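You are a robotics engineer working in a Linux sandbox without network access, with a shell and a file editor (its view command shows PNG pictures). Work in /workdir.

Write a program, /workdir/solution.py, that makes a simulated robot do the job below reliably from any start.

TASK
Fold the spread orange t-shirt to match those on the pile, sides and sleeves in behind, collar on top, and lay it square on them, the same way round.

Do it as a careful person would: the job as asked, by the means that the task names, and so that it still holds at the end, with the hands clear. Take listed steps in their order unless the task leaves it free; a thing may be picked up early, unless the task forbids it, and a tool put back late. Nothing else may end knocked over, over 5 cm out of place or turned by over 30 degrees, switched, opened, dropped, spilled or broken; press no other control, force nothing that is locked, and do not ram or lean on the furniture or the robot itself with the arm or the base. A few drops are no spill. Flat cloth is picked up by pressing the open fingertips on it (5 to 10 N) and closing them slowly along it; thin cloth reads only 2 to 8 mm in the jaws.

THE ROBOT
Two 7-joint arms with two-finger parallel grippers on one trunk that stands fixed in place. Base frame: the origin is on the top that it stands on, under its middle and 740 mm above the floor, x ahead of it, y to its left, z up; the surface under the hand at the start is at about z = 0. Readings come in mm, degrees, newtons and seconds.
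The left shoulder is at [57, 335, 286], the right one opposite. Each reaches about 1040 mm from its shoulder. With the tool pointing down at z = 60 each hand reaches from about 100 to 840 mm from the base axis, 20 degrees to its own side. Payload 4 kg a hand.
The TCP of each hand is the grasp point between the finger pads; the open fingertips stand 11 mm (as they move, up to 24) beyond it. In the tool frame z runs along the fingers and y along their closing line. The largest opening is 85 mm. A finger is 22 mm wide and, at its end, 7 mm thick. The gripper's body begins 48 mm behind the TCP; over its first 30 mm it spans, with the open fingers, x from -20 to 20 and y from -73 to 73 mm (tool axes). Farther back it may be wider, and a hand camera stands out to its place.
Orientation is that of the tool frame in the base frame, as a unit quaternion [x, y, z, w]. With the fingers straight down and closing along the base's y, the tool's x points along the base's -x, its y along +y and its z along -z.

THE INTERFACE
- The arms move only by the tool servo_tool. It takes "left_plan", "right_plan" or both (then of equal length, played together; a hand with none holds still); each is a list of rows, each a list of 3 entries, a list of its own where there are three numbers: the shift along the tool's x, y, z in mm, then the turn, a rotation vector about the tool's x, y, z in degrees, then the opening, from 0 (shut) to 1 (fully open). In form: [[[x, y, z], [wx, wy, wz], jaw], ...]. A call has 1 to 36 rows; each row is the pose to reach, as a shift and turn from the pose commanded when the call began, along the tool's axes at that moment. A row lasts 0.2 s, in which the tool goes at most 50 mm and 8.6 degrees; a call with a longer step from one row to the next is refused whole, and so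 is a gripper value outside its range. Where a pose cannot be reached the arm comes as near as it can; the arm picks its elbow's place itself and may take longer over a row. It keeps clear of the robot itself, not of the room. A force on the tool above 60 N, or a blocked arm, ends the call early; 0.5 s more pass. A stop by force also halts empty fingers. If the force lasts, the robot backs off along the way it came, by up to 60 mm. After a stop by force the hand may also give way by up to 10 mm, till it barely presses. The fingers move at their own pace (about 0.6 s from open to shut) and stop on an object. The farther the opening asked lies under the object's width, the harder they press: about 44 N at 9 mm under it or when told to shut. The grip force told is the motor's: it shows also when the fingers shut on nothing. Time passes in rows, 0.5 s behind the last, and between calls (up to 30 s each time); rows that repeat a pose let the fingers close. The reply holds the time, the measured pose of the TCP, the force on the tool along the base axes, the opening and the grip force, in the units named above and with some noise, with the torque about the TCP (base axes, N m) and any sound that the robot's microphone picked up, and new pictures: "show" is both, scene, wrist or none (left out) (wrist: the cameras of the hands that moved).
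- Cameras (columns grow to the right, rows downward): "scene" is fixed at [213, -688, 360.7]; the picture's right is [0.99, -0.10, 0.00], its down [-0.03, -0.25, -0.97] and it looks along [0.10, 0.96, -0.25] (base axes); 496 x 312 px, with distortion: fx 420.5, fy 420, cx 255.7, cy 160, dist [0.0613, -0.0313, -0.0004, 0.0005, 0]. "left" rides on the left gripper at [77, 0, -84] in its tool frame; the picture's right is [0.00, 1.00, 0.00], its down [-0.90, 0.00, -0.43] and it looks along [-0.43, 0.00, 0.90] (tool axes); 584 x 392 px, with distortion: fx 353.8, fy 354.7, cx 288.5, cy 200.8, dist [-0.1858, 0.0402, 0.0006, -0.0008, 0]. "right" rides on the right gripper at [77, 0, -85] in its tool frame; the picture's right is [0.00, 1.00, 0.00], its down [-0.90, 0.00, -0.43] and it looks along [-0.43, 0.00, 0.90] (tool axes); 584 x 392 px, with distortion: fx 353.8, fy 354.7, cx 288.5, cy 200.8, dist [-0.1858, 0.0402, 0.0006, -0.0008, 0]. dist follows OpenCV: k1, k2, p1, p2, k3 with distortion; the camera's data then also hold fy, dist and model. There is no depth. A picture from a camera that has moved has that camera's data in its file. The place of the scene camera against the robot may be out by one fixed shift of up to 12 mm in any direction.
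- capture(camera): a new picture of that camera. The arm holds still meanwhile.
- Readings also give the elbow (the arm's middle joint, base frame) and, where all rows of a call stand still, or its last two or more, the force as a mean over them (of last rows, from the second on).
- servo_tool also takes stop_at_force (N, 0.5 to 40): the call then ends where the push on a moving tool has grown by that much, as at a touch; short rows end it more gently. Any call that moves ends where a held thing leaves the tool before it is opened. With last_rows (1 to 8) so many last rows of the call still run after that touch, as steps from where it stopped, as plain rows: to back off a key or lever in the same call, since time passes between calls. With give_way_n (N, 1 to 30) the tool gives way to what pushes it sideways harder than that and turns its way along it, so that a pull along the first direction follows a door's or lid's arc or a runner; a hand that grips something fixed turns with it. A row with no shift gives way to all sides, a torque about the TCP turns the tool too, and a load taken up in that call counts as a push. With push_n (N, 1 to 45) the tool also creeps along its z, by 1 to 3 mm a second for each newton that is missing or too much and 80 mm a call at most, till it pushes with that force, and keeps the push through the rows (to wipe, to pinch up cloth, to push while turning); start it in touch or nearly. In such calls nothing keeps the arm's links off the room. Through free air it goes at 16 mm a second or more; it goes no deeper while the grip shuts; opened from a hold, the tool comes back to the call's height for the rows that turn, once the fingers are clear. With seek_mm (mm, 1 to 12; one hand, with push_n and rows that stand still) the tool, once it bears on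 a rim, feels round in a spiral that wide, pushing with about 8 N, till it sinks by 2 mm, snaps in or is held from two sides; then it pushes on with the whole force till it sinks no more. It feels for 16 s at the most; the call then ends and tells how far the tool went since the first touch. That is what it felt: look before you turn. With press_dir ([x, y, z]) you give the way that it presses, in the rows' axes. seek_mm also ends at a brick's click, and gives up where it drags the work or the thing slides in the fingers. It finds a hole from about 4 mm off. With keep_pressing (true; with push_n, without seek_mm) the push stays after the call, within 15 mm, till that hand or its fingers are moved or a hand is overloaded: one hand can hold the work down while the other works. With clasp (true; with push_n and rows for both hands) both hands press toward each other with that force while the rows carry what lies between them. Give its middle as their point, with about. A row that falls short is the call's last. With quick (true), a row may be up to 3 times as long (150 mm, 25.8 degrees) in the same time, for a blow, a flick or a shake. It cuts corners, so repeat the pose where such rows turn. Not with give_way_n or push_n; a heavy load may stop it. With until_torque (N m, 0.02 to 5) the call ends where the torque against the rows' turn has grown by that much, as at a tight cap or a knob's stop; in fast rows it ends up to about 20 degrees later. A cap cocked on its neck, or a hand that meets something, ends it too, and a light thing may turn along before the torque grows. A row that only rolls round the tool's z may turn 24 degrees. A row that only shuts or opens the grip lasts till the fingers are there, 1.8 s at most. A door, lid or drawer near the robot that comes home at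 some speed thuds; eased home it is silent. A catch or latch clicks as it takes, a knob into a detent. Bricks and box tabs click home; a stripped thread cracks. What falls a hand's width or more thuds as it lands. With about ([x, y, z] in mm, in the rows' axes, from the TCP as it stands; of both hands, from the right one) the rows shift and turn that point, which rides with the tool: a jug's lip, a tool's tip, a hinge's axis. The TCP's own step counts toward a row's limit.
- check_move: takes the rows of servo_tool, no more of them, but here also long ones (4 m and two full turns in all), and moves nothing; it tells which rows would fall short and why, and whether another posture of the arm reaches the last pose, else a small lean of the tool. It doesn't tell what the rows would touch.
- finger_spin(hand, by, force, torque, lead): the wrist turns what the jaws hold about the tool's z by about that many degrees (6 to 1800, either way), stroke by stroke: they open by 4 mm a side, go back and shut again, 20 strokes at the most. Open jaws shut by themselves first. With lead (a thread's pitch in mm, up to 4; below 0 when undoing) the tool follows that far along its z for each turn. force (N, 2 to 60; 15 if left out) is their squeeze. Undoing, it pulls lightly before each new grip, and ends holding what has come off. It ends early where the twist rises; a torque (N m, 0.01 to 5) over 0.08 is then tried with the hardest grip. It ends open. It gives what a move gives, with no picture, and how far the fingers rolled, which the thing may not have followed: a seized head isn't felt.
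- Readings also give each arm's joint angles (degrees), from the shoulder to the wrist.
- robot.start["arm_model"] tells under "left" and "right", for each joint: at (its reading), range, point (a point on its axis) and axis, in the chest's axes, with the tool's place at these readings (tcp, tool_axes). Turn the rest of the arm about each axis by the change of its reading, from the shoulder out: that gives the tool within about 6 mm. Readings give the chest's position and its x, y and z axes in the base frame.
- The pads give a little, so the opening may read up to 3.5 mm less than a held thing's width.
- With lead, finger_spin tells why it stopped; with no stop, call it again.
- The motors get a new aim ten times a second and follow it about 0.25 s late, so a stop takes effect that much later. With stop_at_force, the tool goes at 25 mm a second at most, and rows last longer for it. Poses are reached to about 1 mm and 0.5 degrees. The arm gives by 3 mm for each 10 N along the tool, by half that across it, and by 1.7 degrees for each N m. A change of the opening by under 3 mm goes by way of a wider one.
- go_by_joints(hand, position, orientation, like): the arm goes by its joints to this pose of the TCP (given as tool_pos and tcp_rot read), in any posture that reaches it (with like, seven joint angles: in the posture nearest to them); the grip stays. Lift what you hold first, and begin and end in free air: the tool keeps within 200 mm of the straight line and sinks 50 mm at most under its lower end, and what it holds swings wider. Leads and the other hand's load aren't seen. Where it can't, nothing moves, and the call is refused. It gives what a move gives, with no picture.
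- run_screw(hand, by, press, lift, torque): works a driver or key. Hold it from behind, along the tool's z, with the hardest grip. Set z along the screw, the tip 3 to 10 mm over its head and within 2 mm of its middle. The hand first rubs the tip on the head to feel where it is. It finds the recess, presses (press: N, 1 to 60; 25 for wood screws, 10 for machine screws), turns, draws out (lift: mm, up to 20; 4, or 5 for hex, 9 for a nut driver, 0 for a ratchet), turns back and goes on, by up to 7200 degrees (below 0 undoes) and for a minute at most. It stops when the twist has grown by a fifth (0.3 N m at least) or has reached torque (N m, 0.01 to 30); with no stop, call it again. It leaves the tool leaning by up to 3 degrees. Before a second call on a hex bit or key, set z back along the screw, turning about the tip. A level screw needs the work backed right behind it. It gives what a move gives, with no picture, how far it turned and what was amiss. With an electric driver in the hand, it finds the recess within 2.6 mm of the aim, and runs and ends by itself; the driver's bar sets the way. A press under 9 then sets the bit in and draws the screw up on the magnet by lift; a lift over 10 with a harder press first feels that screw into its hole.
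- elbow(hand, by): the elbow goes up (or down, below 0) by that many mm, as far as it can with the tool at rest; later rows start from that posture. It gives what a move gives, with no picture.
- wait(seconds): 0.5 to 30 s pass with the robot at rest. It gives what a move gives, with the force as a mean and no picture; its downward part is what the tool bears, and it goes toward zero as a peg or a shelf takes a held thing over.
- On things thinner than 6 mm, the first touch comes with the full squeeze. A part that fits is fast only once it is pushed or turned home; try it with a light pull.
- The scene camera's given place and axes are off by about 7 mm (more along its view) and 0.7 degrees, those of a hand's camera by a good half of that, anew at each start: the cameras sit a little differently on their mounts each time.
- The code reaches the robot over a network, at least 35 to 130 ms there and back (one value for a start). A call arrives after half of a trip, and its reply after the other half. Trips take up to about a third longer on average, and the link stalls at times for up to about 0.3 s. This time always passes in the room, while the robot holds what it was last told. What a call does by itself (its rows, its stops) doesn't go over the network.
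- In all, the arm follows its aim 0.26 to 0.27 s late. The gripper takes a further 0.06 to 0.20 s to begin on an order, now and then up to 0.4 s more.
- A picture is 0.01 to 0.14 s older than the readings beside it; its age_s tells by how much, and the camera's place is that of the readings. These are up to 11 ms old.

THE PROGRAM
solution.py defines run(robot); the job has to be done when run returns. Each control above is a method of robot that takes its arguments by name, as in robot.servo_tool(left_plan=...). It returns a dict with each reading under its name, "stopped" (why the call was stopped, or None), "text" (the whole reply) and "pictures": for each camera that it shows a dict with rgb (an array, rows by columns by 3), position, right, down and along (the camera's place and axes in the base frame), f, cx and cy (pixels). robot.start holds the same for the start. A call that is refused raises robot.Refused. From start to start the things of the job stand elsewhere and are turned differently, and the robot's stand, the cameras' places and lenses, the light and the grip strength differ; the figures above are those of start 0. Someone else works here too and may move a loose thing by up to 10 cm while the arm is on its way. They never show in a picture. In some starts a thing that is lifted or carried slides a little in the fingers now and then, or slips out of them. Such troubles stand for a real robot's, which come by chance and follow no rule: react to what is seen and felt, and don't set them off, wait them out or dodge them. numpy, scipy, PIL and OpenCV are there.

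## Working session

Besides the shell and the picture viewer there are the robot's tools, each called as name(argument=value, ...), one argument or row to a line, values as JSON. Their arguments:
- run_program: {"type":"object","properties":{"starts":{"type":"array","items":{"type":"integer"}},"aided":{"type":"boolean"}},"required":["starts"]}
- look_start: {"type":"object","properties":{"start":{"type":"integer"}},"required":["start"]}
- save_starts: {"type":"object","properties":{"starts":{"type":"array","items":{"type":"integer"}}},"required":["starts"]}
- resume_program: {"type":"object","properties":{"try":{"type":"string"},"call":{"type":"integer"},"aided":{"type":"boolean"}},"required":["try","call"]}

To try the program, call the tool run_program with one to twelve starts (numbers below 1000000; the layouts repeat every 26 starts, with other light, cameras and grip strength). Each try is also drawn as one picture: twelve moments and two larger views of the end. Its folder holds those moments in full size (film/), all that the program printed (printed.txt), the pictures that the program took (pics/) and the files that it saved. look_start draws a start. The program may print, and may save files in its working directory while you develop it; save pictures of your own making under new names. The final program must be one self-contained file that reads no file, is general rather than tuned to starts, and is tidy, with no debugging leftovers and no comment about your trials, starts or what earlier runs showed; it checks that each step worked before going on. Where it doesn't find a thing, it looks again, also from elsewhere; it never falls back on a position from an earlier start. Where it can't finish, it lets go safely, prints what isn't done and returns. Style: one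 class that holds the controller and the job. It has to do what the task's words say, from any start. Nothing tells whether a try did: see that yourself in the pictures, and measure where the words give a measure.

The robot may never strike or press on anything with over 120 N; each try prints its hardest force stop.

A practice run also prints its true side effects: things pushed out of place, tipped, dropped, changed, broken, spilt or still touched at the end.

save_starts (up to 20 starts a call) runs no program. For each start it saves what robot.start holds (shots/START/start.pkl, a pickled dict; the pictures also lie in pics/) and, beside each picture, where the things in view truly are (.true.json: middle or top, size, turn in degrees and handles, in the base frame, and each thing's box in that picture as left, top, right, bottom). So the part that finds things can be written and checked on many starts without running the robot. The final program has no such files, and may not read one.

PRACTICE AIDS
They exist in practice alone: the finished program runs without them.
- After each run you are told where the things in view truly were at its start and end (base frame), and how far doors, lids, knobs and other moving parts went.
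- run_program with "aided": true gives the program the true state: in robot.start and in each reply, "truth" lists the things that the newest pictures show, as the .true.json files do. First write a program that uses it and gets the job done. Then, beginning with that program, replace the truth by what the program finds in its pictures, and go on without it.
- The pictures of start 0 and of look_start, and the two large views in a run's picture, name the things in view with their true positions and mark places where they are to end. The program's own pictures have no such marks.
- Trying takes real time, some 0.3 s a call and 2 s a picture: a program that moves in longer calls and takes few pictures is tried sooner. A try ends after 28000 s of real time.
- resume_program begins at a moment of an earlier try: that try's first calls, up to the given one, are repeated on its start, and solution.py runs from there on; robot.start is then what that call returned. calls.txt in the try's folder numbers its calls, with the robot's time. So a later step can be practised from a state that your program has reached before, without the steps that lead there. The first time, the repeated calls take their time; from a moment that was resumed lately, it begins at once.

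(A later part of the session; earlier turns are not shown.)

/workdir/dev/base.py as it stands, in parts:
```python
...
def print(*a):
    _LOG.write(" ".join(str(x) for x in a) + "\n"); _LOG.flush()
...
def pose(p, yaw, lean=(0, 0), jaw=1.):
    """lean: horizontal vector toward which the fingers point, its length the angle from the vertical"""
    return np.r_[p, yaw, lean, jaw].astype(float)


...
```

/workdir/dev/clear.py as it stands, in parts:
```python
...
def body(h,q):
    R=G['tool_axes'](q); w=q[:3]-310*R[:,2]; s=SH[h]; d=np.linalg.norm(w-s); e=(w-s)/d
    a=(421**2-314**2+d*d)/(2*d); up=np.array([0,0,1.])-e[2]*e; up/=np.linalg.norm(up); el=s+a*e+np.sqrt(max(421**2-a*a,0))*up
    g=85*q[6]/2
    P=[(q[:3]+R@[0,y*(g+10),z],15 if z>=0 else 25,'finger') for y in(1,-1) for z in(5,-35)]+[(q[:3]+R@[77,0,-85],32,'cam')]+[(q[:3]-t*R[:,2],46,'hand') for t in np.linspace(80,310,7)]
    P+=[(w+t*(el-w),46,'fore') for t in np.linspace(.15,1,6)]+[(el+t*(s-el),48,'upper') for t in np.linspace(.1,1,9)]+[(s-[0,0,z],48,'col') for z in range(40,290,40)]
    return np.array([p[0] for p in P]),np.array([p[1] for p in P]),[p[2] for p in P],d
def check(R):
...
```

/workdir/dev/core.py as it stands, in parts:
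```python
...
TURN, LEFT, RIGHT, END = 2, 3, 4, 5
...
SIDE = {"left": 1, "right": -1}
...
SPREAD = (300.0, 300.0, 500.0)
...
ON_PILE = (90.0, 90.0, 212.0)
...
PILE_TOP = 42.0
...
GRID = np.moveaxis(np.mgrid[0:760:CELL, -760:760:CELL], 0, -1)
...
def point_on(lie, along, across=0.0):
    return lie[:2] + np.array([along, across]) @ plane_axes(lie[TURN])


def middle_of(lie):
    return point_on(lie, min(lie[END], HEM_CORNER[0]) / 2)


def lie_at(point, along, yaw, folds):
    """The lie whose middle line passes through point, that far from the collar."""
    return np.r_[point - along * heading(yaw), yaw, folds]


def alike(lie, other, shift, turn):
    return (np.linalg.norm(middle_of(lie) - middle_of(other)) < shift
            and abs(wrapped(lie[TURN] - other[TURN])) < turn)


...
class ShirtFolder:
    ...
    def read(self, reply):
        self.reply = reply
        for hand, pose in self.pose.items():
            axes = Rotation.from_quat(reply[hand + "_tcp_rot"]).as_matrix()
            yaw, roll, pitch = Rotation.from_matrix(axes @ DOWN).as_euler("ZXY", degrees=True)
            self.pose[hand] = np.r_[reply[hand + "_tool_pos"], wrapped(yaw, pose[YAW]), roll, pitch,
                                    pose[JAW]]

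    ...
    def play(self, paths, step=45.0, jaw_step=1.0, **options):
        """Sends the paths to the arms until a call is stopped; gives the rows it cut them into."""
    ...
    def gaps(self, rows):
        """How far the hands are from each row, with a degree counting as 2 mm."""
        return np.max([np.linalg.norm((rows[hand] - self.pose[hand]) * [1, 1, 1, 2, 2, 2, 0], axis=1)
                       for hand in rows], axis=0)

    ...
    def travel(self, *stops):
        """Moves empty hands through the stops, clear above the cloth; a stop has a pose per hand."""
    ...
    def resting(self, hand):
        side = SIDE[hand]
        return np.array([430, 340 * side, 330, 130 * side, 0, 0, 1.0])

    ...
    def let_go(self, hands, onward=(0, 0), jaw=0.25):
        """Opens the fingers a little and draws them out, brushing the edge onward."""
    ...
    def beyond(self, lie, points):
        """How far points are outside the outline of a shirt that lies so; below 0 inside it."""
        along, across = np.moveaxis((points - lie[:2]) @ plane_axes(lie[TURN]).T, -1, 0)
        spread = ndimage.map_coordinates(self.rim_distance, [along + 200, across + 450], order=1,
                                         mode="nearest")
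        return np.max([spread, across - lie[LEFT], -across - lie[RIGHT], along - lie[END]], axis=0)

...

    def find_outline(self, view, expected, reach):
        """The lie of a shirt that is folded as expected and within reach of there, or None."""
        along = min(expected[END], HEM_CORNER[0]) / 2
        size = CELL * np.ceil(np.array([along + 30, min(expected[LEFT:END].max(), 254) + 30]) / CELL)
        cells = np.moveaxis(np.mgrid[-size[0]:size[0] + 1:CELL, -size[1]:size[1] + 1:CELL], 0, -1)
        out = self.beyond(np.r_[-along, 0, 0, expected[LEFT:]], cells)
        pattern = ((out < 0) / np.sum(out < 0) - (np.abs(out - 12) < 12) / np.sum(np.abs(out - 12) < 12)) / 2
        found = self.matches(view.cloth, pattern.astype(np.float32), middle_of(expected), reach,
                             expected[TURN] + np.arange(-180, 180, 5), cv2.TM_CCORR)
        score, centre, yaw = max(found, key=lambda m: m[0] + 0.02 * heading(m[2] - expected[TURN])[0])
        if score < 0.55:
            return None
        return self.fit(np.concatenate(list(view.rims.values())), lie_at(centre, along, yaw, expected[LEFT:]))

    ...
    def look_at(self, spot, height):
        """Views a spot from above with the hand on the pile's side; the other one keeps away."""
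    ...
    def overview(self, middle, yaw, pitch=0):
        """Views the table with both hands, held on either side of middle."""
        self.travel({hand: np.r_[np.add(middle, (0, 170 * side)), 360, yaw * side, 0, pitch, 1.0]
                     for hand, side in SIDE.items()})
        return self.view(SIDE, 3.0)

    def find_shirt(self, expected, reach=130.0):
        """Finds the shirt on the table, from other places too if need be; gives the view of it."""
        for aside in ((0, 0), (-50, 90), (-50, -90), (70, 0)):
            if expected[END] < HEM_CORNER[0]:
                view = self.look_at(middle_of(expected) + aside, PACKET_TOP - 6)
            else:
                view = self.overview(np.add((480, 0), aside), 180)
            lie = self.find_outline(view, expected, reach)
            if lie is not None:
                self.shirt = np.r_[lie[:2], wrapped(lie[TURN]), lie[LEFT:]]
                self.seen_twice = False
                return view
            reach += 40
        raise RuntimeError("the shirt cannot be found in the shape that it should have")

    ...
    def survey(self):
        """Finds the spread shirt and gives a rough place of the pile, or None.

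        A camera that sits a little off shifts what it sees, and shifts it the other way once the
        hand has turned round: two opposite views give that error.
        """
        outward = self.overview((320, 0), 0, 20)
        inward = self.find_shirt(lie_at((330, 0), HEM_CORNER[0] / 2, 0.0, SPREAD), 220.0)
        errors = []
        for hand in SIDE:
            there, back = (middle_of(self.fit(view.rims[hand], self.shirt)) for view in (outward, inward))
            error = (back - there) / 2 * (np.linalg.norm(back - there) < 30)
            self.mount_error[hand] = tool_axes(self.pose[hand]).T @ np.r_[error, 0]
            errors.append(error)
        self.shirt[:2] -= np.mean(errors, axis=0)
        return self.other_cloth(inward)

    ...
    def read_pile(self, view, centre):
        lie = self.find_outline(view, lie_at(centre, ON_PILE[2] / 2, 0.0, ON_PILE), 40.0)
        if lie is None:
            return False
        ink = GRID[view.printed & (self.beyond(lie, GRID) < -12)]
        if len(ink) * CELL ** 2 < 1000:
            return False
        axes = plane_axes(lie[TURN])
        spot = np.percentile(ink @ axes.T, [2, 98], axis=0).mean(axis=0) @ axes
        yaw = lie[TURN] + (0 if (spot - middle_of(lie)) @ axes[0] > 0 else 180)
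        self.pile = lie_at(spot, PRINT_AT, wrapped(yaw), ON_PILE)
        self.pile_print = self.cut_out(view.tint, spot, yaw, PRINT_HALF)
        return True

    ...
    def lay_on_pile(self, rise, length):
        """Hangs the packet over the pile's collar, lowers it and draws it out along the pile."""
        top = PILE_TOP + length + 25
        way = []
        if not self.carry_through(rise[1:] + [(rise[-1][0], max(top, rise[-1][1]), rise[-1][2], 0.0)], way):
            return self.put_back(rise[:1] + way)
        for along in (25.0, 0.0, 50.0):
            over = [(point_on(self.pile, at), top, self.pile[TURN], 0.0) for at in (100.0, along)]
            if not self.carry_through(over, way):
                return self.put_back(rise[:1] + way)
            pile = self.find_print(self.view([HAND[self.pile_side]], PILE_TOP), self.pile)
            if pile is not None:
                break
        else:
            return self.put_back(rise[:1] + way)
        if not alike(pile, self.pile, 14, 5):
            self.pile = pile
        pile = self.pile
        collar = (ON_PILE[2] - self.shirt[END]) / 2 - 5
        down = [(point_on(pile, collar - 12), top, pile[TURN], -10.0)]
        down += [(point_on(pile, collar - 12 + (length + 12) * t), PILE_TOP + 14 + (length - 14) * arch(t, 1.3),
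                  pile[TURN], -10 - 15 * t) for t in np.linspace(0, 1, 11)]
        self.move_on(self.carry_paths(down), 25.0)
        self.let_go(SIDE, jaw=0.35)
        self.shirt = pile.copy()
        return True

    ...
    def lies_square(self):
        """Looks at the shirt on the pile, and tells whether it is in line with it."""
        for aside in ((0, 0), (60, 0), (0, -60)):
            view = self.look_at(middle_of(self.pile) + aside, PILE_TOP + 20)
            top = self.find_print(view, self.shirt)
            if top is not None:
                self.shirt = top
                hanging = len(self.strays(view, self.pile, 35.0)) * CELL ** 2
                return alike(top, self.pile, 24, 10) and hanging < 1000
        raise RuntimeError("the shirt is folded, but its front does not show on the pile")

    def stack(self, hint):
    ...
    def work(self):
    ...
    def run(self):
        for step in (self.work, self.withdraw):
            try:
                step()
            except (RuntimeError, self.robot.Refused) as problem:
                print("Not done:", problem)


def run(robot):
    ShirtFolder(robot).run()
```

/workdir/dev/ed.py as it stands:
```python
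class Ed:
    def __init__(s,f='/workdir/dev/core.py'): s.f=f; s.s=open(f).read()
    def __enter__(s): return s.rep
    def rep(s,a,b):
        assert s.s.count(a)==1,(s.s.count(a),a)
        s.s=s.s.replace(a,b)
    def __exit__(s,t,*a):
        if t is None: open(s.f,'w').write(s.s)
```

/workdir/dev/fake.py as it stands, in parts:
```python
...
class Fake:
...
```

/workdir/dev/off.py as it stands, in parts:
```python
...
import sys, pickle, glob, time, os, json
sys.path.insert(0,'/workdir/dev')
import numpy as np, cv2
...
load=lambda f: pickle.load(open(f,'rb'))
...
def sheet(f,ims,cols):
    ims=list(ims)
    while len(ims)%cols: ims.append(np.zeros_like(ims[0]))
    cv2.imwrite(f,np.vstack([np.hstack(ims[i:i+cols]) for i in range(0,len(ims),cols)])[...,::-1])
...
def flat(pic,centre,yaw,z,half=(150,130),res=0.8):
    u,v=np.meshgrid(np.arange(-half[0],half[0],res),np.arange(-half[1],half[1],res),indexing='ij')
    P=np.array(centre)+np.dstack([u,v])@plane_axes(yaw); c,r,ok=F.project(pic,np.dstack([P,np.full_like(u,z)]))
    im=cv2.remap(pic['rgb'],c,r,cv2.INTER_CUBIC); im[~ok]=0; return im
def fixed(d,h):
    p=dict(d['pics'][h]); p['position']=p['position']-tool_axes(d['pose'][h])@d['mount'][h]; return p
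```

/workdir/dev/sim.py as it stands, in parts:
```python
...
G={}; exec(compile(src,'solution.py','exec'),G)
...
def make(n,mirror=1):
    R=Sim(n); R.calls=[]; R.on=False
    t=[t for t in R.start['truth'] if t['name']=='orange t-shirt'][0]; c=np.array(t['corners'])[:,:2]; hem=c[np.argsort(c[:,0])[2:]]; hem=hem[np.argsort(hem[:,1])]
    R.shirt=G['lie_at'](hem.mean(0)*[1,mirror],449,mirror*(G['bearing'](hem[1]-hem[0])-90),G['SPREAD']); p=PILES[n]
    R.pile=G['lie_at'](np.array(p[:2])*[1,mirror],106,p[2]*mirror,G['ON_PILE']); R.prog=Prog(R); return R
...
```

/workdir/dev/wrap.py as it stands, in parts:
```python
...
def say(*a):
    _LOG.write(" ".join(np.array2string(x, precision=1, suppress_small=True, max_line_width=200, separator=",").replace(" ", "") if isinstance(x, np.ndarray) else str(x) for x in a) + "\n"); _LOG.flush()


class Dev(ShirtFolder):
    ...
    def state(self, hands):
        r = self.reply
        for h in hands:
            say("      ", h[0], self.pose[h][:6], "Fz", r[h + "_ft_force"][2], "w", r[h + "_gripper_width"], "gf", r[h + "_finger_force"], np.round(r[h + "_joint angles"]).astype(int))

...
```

View /workdir/tmp/o.png

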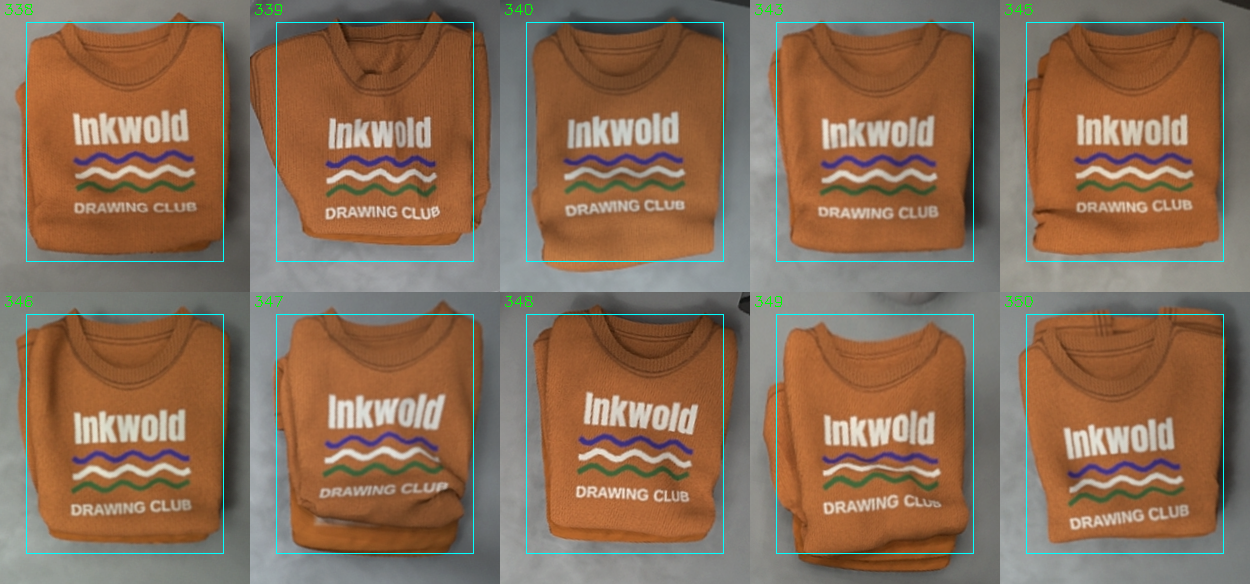

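```bash
cd /workdir; cat > tmp/a.py <<'E'
import sys; sys.path.insert(0,'/workdir/dev')
from off import *
ims=[]
for n in (341,342,347):
    L=[]
    for f in sorted(glob.glob(f'runs/014_start{n}/v*.pkl')):
        d=load(f)
        if d['height']==12 and len(d['pics'])==1:
            im=flat(fixed(d,'left'),(460,15),0,12,half=(190,150),res=1.2).copy(); im=np.clip(im*(160/np.percentile(im,80)),0,255).astype('u1')
            cv2.putText(im,f'{n} {f[-7:-4]}',(3,14),0,.5,(0,255,0)); L.append(im)
    L=L[1:6]; L+=[np.zeros_like(L[0])]*(5-len(L)); ims+=L
sheet('tmp/o.png',ims,5)
E
python3 tmp/a.py
```

```text
(no output)
```

View /workdir/tmp/o.png

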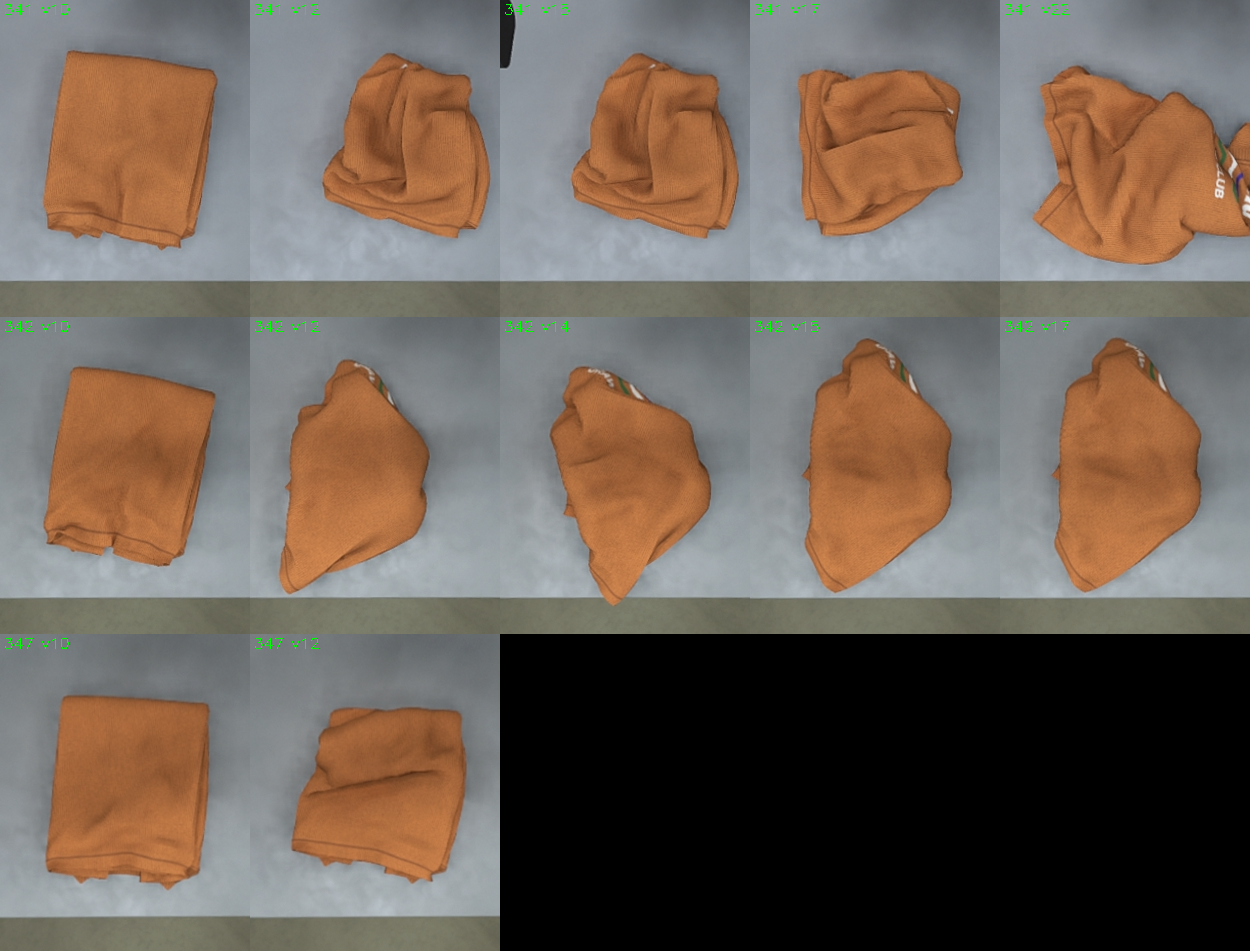

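```bash
cd /workdir; cat > /tmp/e.py <<'E'
import sys; sys.path.insert(0,'/workdir/dev')
from ed import Ed
with Ed() as rep:
    rep('''    def find_outline(self, view, expected, reach):
        """The lie of a shirt that is folded as expected and within reach of there, or None."""''','''    def find_outline(self, view, expected, reach, turn):
        """The lie of a shirt that is folded as expected, within reach and turn of there, or None."""''')
    rep("expected[TURN] + np.arange(-180, 180, 5), cv2.TM_CCORR)","expected[TURN] + np.arange(-turn, turn, 5), cv2.TM_CCORR)")
    rep('''    def find_shirt(self, expected, reach=130.0):''','''    def find_shirt(self, expected, reach=130.0, turn=45):''')
    rep("lie = self.find_outline(view, expected, reach)","lie = self.find_outline(view, expected, reach, turn)")
    rep("0.0, SPREAD), 220.0)","0.0, SPREAD), 220.0, 180)")
    rep("0.0, ON_PILE), 40.0)","0.0, ON_PILE), 40.0, 90)")
    rep("collar = (ON_PILE[2] - self.shirt[END]) / 2 - 5\n","collar = (ON_PILE[2] - self.shirt[END]) / 2 - 2\n")
    rep("alike(top, self.pile, 24, 10)","alike(top, self.pile, 26, 11)")
E
python3 /tmp/e.py; cat > dev/rand.py <<'E'
import sys; sys.path.insert(0,'/workdir/dev')
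from clear import *
import io,contextlib
for seed in range(int(sys.argv[1]),int(sys.argv[2])):
    rng=np.random.default_rng(seed); R=make(1)
    while True:
        c=np.array([rng.uniform(260,340),rng.uniform(-85,70)]); yaw=rng.uniform(-15,28)
        s=G['lie_at'](c,217,yaw,G['SPREAD']); pc=np.array([rng.uniform(225,395),c[1]+rng.uniform(350,490)]); pa=rng.uniform(-37,37)
        p=G['lie_at'](pc,106,pa,G['ON_PILE']); P=G['GRID'][R.prog.beyond(p,G['GRID'])<0]
        if s[0]>45 and R.prog.beyond(s,P).min()>20 and np.linalg.norm(P-[60,330],axis=1).min()>75: break
    R.shirt=s; R.pile=p; o=io.StringIO()
    with contextlib.redirect_stdout(o): res=check(R)
    bad=[f'{k} {v[0]:.0f} {v[1]} [{v[2]:.0f},{v[3]:.0f}] r{v[4]:.0f} p{v[5]:.0f}' for k,v in res.items() if k!='start' and ((v[0]<14 and v[1]!='cam/cam') or v[0]<0 or v[2]<268 or v[3]>722 or v[4]>50 or v[5]>52)]
    print(seed,np.r_[c,yaw],np.r_[pc,pa],o.getvalue().strip(),' | '.join(bad),flush=True)
E
nproc; for k in 0 1 2 3; do (python3 dev/rand.py $((k*12)) $((k*12+12)) > tmp/r$k.txt 2>&1 &) ; done; sleep 200; cat tmp/r?.txt
```

```text
2
0 [311. -43. -13.] [228. 421.  31.]  
1 [301.  62.  -9.] [386. 456.  -6.]  
2 [281. -39.  20.] [241. 395.  17.]  
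3 [267. -48.  19.] [324. 315.  -5.]  
4 [335.  -6.  27.] [239. 429.  -9.]  fold4 -16 hand/fore [298,681] r26 p20 | lay_ 4 upper/finger [306,686] r66 p40
5 [324.  40.   7.] [274. 398.  -9.]  lay_ 10 upper/finger [306,635] r42 p40
6 [303. -32.   1.] [289. 456.  10.]  
7 [310.  54.  18.] [263. 446.  28.]  fold4 11 hand/fore [278,710] r24 p20
8 [286.  68.  -1.] [359. 540.  -8.]  
9 [330. -41.  11.] [357. 410.  31.]  
10 [315.  45.   3.] [388. 511. -12.]  
11 [266. -65.  26.] [331. 337.   1.]  
12 [280.  62.  -7.] [255. 461. -20.]  lay_ 30 upper/hand [308,675] r52 p42
13 [329.  48.  20.] [269. 408.  33.]  fold4 2 hand/fore [278,717] r26 p20
14 [326. -29.  15.] [371. 411.   4.]  fold4 14 hand/fore [327,658] r26 p20
15 [315.  41.  -0.] [233. 471. -26.]  lay_ 30 hand/cam [305,709] r52 p40
16 [305. -18. -11.] [284. 419. -35.]  
17 [328. -60.   9.] [288. 320.  -8.]  
18 [292.  26.  -3.] [239. 512.   5.]  
19 [294.  59.  -3.] [235. 452.  16.]  lay_ 5 upper/finger [314,711] r28 p40
20 [282. -14. -10.] [314. 394. -32.]  
21 [322.   9.  16.] [240. 447.  36.]  fold4 14 hand/fore [301,682] r26 p20 | fold5 11 cam/cam [267,706] r12 p22
22 [289. -54. -11.] [336. 360.  36.]  
23 [316.  14.  -9.] [244. 456.  26.]  
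24 [286. -22.  10.] [311. 407.   5.]  
25 [273. -85.  -6.] [288. 265. -23.]  lift 91 finger/cam [262,626] r6 p62 | lay_ 45 upper/finger [288,689] r26 p55
26 [299. -49. -12.] [346. 415.   4.]  
27 [316. -36. -10.] [280. 444.  21.]  
28 [330.  62.   8.] [358. 458.  24.]  
29 [264.  -7.   7.] [270. 362. -35.]  lay_ 18 upper/finger [300,644] r62 p40
30 [279. -18. -11.] [326. 441.  27.]  
31 [332. -75.  14.] [305. 370. -34.]  
32 [273.   4.   1.] [280. 450.  35.]  
33 [295.   3.  24.] [268. 436. -10.]  fold4 8 hand/fore [267,664] r26 p20
34 [330.  54.   7.] [389. 532.  13.]  
35 [296.  56.  20.] [379. 520. -25.]  fold4 12 hand/fore [274,704] r24 p20
36 [274. -23.  23.] [294. 422.   1.]  
37 [316.  18. -12.] [344. 412.  -4.]  
38 [299. -46.  16.] [333. 434. -34.]  
39 [300.  -1.  -9.] [277. 430.  22.]  
40 [318.  22.  26.] [235. 469.  31.]  fold4 -6 hand/fore [271,693] r26 p20
41 [336.  34. -10.] [366. 503. -11.]  
42 [322. -17.  22.] [344. 346.  35.]  fold4 2 hand/fore [303,665] r26 p20
43 [312. -78. -14.] [368. 354. -20.]  fold3 18 fore/hand [279,727] r24 p20
44 [270. -45.   2.] [390. 328.  26.]  
45 [306.  -3.  18.] [363. 418.  21.]  
46 [332. -73.  -3.] [331. 408. -31.]  fold3 35 fore/hand [313,725] r26 p20
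47 [319.  32.   5.] [243. 517. -13.]  
```

```bash
cd /workdir; cat > dev/where2.py <<'E'
import sys; sys.path.insert(0,'/workdir/dev')
from clear import *
import inspect
lim=float(sys.argv[1])
for spec in sys.argv[2:]:
    x,y,a,px,py,pa=eval(spec); R=make(1); prog=R.prog; play=prog.play
    R.shirt=G['lie_at'](np.array([x,y]),217,a,G['SPREAD']); R.pile=G['lie_at'](np.array([px,py]),106,pa,G['ON_PILE'])
    def p2(paths,*a,**k):
        before={h:prog.pose[h].copy() for h in prog.pose}
        rows=play(paths,*a,**k); best=None
        names=[f.function for f in inspect.stack()[1:6] if f.function not in('move','method','p2')][:2]
        for i in range(len(next(iter(rows.values())))):
            q={h:rows[h][i] if h in rows else before[h] for h in before}
            A,B=body('left',q['left']),body('right',q['right'])
            D=np.linalg.norm(A[0][:,None]-B[0],axis=2)-A[1][:,None]-B[1]; j=np.unravel_index(D.argmin(),D.shape)
            if best is None or D[j]<best[0]: best=(round(D[j]),i,len(rows[next(iter(rows))]),A[2][j[0]],B[2][j[1]],q['left'][:6],q['right'][:6],A[0][j[0]])
        if best[0]<lim and best[3]!='cam': print(spec,*names,*best)
        return rows
    prog.play=p2; prog.run()
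E
python3 dev/where2.py 25 322,-17,22,344,346,35 318,22,26,235,469,31 329,48,20,269,408,33 294,59,-3,235,452,16
```

```text
322,-17,22,344,346,35 travel take 10 18 20 fore fore [ 332. -249.  130.  231.    0.  -20.] [ 579.  -77.  128. -158.    0.    0.] [ 375. -131.  442.]
322,-17,22,344,346,35 take fold 22 0 3 fore fore [ 332. -249.   95.  231.    0.  -20.] [ 579.  -77.   92. -158.    0.   -0.] [ 376. -133.  410.]
322,-17,22,344,346,35 pinch <genexpr> 21 0 2 fore fore [ 332. -249.   60.  231.    0.  -20.] [ 579.  -77.   34. -158.    0.    0.] [ 377. -134.  378.]
322,-17,22,344,346,35 press pinch 21 0 6 fore fore [ 332. -249.   60.  231.    0.  -20.] [ 579.  -77.   34. -158.    0.    0.] [ 377. -134.  378.]
322,-17,22,344,346,35 pinch <genexpr> 18 4 5 fore fore [ 332. -249.   60.  231.    0.  -20.] [ 575.  -65.   34. -158.    0.    0.] [ 377. -134.  378.]
322,-17,22,344,346,35 pinch <genexpr> 18 0 1 fore fore [ 332. -249.   60.  231.    0.  -20.] [ 575.  -65.   34. -158.    0.    0.] [ 377. -134.  378.]
322,-17,22,344,346,35 move_on fold 2 5 14 hand fore [ 283. -144.  139.  204.   10.  -18.] [ 557.  -21.   71. -158.    4.    0.] [350. -58. 430.]
318,22,26,235,469,31 travel take -4 19 20 fore fore [ 344. -208.  130.  235.    0.  -20.] [ 579.  -20.  128. -154.    0.    0.] [380. -89. 445.]
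318,22,26,235,469,31 take fold 6 0 3 fore fore [ 344. -208.   95.  235.    0.  -20.] [ 579.  -20.   92. -154.    0.   -0.] [381. -91. 413.]
318,22,26,235,469,31 pinch <genexpr> 5 1 2 fore fore [ 344. -208.   60.  235.    0.  -20.] [ 579.  -20.   34. -154.    0.    0.] [383. -93. 381.]
318,22,26,235,469,31 press pinch 5 5 6 fore fore [ 344. -208.   60.  235.    0.  -20.] [ 579.  -20.   34. -154.    0.   -0.] [383. -93. 381.]
318,22,26,235,469,31 pinch <genexpr> 1 4 5 fore fore [ 344. -208.   60.  235.    0.  -20.] [ 573.   -9.   34. -154.    0.   -0.] [383. -93. 381.]
318,22,26,235,469,31 pinch <genexpr> 1 0 1 fore fore [ 344. -208.   60.  235.    0.  -20.] [ 573.   -9.   34. -154.    0.   -0.] [383. -93. 381.]
318,22,26,235,469,31 pinch <genexpr> 11 1 2 fore fore [ 344. -208.   36.  235.    0.  -20.] [ 573.   -9.   34. -154.    0.   -0.] [360. -63. 395.]
318,22,26,235,469,31 press pinch 11 5 6 fore fore [ 344. -208.   36.  235.    0.  -20.] [ 573.   -9.   34. -154.    0.   -0.] [360. -63. 395.]
318,22,26,235,469,31 pinch <genexpr> 12 0 5 fore fore [ 342. -207.   36.  235.    0.  -20.] [ 573.   -9.   34. -154.    0.   -0.] [358. -61. 395.]
318,22,26,235,469,31 pinch <genexpr> 18 0 1 fore fore [ 334. -201.   36.  235.    0.  -20.] [ 573.   -9.   34. -154.    0.   -0.] [351. -57. 397.]
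318,22,26,235,469,31 move_on fold -7 5 14 hand fore [ 288. -108.  139.  208.   10.  -18.] [ 553.   34.   71. -154.    4.    0.] [348. -17. 430.]
329,48,20,269,408,33 travel take 3 18 20 fore fore [ 331. -184.  130.  229.    0.  -20.] [ 584.  -21.  128. -160.    0.    0.] [376. -73. 447.]
329,48,20,269,408,33 take fold 12 0 3 fore fore [ 331. -184.   95.  229.    0.  -20.] [ 584.  -21.   92. -160.    0.    0.] [377. -74. 415.]
329,48,20,269,408,33 pinch <genexpr> 10 1 2 fore fore [ 331. -184.   60.  229.    0.  -20.] [ 584.  -21.   34. -160.    0.    0.] [379. -76. 383.]
329,48,20,269,408,33 press pinch 10 5 6 fore fore [ 331. -184.   60.  229.    0.  -20.] [ 584.  -21.   34. -160.   -0.    0.] [379. -76. 383.]
329,48,20,269,408,33 pinch <genexpr> 5 4 5 fore fore [ 331. -184.   60.  229.    0.  -20.] [ 580.   -9.   34. -160.   -0.    0.] [379. -76. 383.]
329,48,20,269,408,33 pinch <genexpr> 5 0 1 fore fore [ 331. -184.   60.  229.    0.  -20.] [ 580.   -9.   34. -160.   -0.    0.] [379. -76. 383.]
329,48,20,269,408,33 pinch <genexpr> 19 0 2 fore fore [ 331. -184.   36.  229.    0.  -20.] [ 580.   -9.   34. -160.   -0.    0.] [356. -48. 398.]
329,48,20,269,408,33 press pinch 19 0 6 fore fore [ 331. -184.   36.  229.    0.  -20.] [ 580.   -9.   34. -160.   -0.    0.] [356. -48. 398.]
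329,48,20,269,408,33 pinch <genexpr> 21 0 5 fore fore [ 329. -182.   36.  229.    0.  -20.] [ 580.   -9.   34. -160.   -0.    0.] [355. -46. 399.]
329,48,20,269,408,33 move_on fold 1 4 14 hand fore [ 296. -104.  123.  207.    8.  -20.] [ 568.   23.   65. -160.    2.    0.] [372. -20. 412.]
294,59,-3,235,452,16 move_on lay_on_pile 5 3 25 upper finger [ 91. 484. 291. 286. -10.   0.] [138. 336. 290. -74. -28.  40.] [ 60. 330. 286.]
```

```bash
cd /workdir; cat > dev/air.py <<'E'


# ---- motions in the air for made-up layouts (development only)
class Air(Dev):
    def reaching(self, hand, tip, *a, **k):
        return super().reaching(hand, tip + (0, 0, 24), *a, **k)
    def pushing(self, hand, force): return {}
    def press(self, hand, force): return True
    def gripping(self): return set(self.holding)
    def view(self, hands, height): return None
    def unmoved(self, view): return True
    def strays(self, *a): return []
    def find_print(self, view, near): return near
    def find_outline(self, view, expected, *a):
        lie = expected.copy()
        if lie[END] < 400:
            lie = lie_at(middle_of(lie) + self.rng.normal(0, 8, 2), 112, lie[TURN] + self.rng.normal(0, 4) - 5 * (abs(lie[TURN]) > 90), (*lie[LEFT:END], 224))
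        return lie
    def survey(self):
        self.overview((320, 0), 0, 20); self.find_shirt(self.fake[0])
        return middle_of(self.fake[1])
    def find_pile(self, hint):
        self.look_at(hint, PILE_TOP); self.pile = self.fake[1]
    def play(self, paths, *a, **k):
        import inspect
        rows = ShirtFolder.play(self, paths, *a, **k)
        odd = [l for l in self.reply["text"].split("\n") if "reach" in l]
        names = [f.function for f in inspect.stack()[1:6] if f.function not in ("move", "method")][:3]
        if odd or self.reply["stopped"]:
            say("ODD", *names, round(self.gaps(rows)[-1]), self.reply["stopped"], odd); self.state(SIDE)
        J = np.abs([self.reply[h + "_joint angles"] for h in SIDE])
        if J[:, [0, 2, 4, 6]].max() > 168 and self.holding:
            say("NEAR", *names, *[np.round(self.reply[h + "_joint angles"]).astype(int) for h in SIDE])
        return rows


def layout(rng, prog):
    while True:
        c = np.array([rng.uniform(260, 340), rng.uniform(-80, 65)]); yaw = rng.choice([rng.uniform(-12, 26), rng.uniform(17, 26)])
        s = lie_at(c, 217, yaw, SPREAD); pc = np.array([rng.uniform(228, 390), c[1] + rng.uniform(350, 490)]); pa = rng.uniform(-35, 35)
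        p = lie_at(pc, 106, pa, ON_PILE); P = GRID[prog.beyond(p, GRID) < 0]
        far = max(point_on(s, 449, a)[0] for a in (166, -166))
        if s[0] > 45 and far < 603 and prog.beyond(s, P).min() > 20 and np.linalg.norm(P - [60, 330], axis=1).min() > 85:
            return s, p


def run(robot):
    seed = int(abs(robot.start["pictures"]["scene"]["position"][1]) * 10) % 100000
    d = Air(robot)
    for k in range(ROUNDS):
        d.rng = np.random.default_rng([seed, k]); d.fake = layout(d.rng, d); d.holding = set(); d.seen_twice = False
        say("CASE", seed, k, np.r_[point_on(d.fake[0], 217), d.fake[0][TURN]], np.r_[middle_of(d.fake[1]), d.fake[1][TURN]])
        try:
            d.work(); say("OK", round(time.time() - d.t0))
        except RuntimeError as e:
            say("FAILED", e); d.holding = set()
        try:
            d.let_go(SIDE); d.travel({h: d.resting(h) for h in SIDE})
        except RuntimeError as e:
            say("STUCK", e); break
E
(cat dev/core.py dev/wrap.py dev/air.py; echo "ROUNDS = 5") > solution.py; cp dev/core.py dev/core_015.py
python3 - <<'E'
import sys,os; sys.path.insert(0,'/workdir/dev'); import fake
os.makedirs('/tmp/fake',exist_ok=True); src=open('/workdir/solution.py').read(); os.chdir('/tmp/fake'); open('log.txt','w')
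g={}; exec(src,g); g['ROUNDS']=2; f=fake.Fake(6); g['run'](f); os.system('grep "CASE\|OK\|FAIL\|STUCK" log.txt')
E
```

```text
CASE 1516 0 [271.1,-7.3,21.6] [321.7,432.6,-26.]
OK 2
CASE 1516 1 [260.5,16.9,14.3] [329.,492.9,-30.8]
OK 3
<stdin>:3: SyntaxWarning: invalid escape sequence '\|'
```

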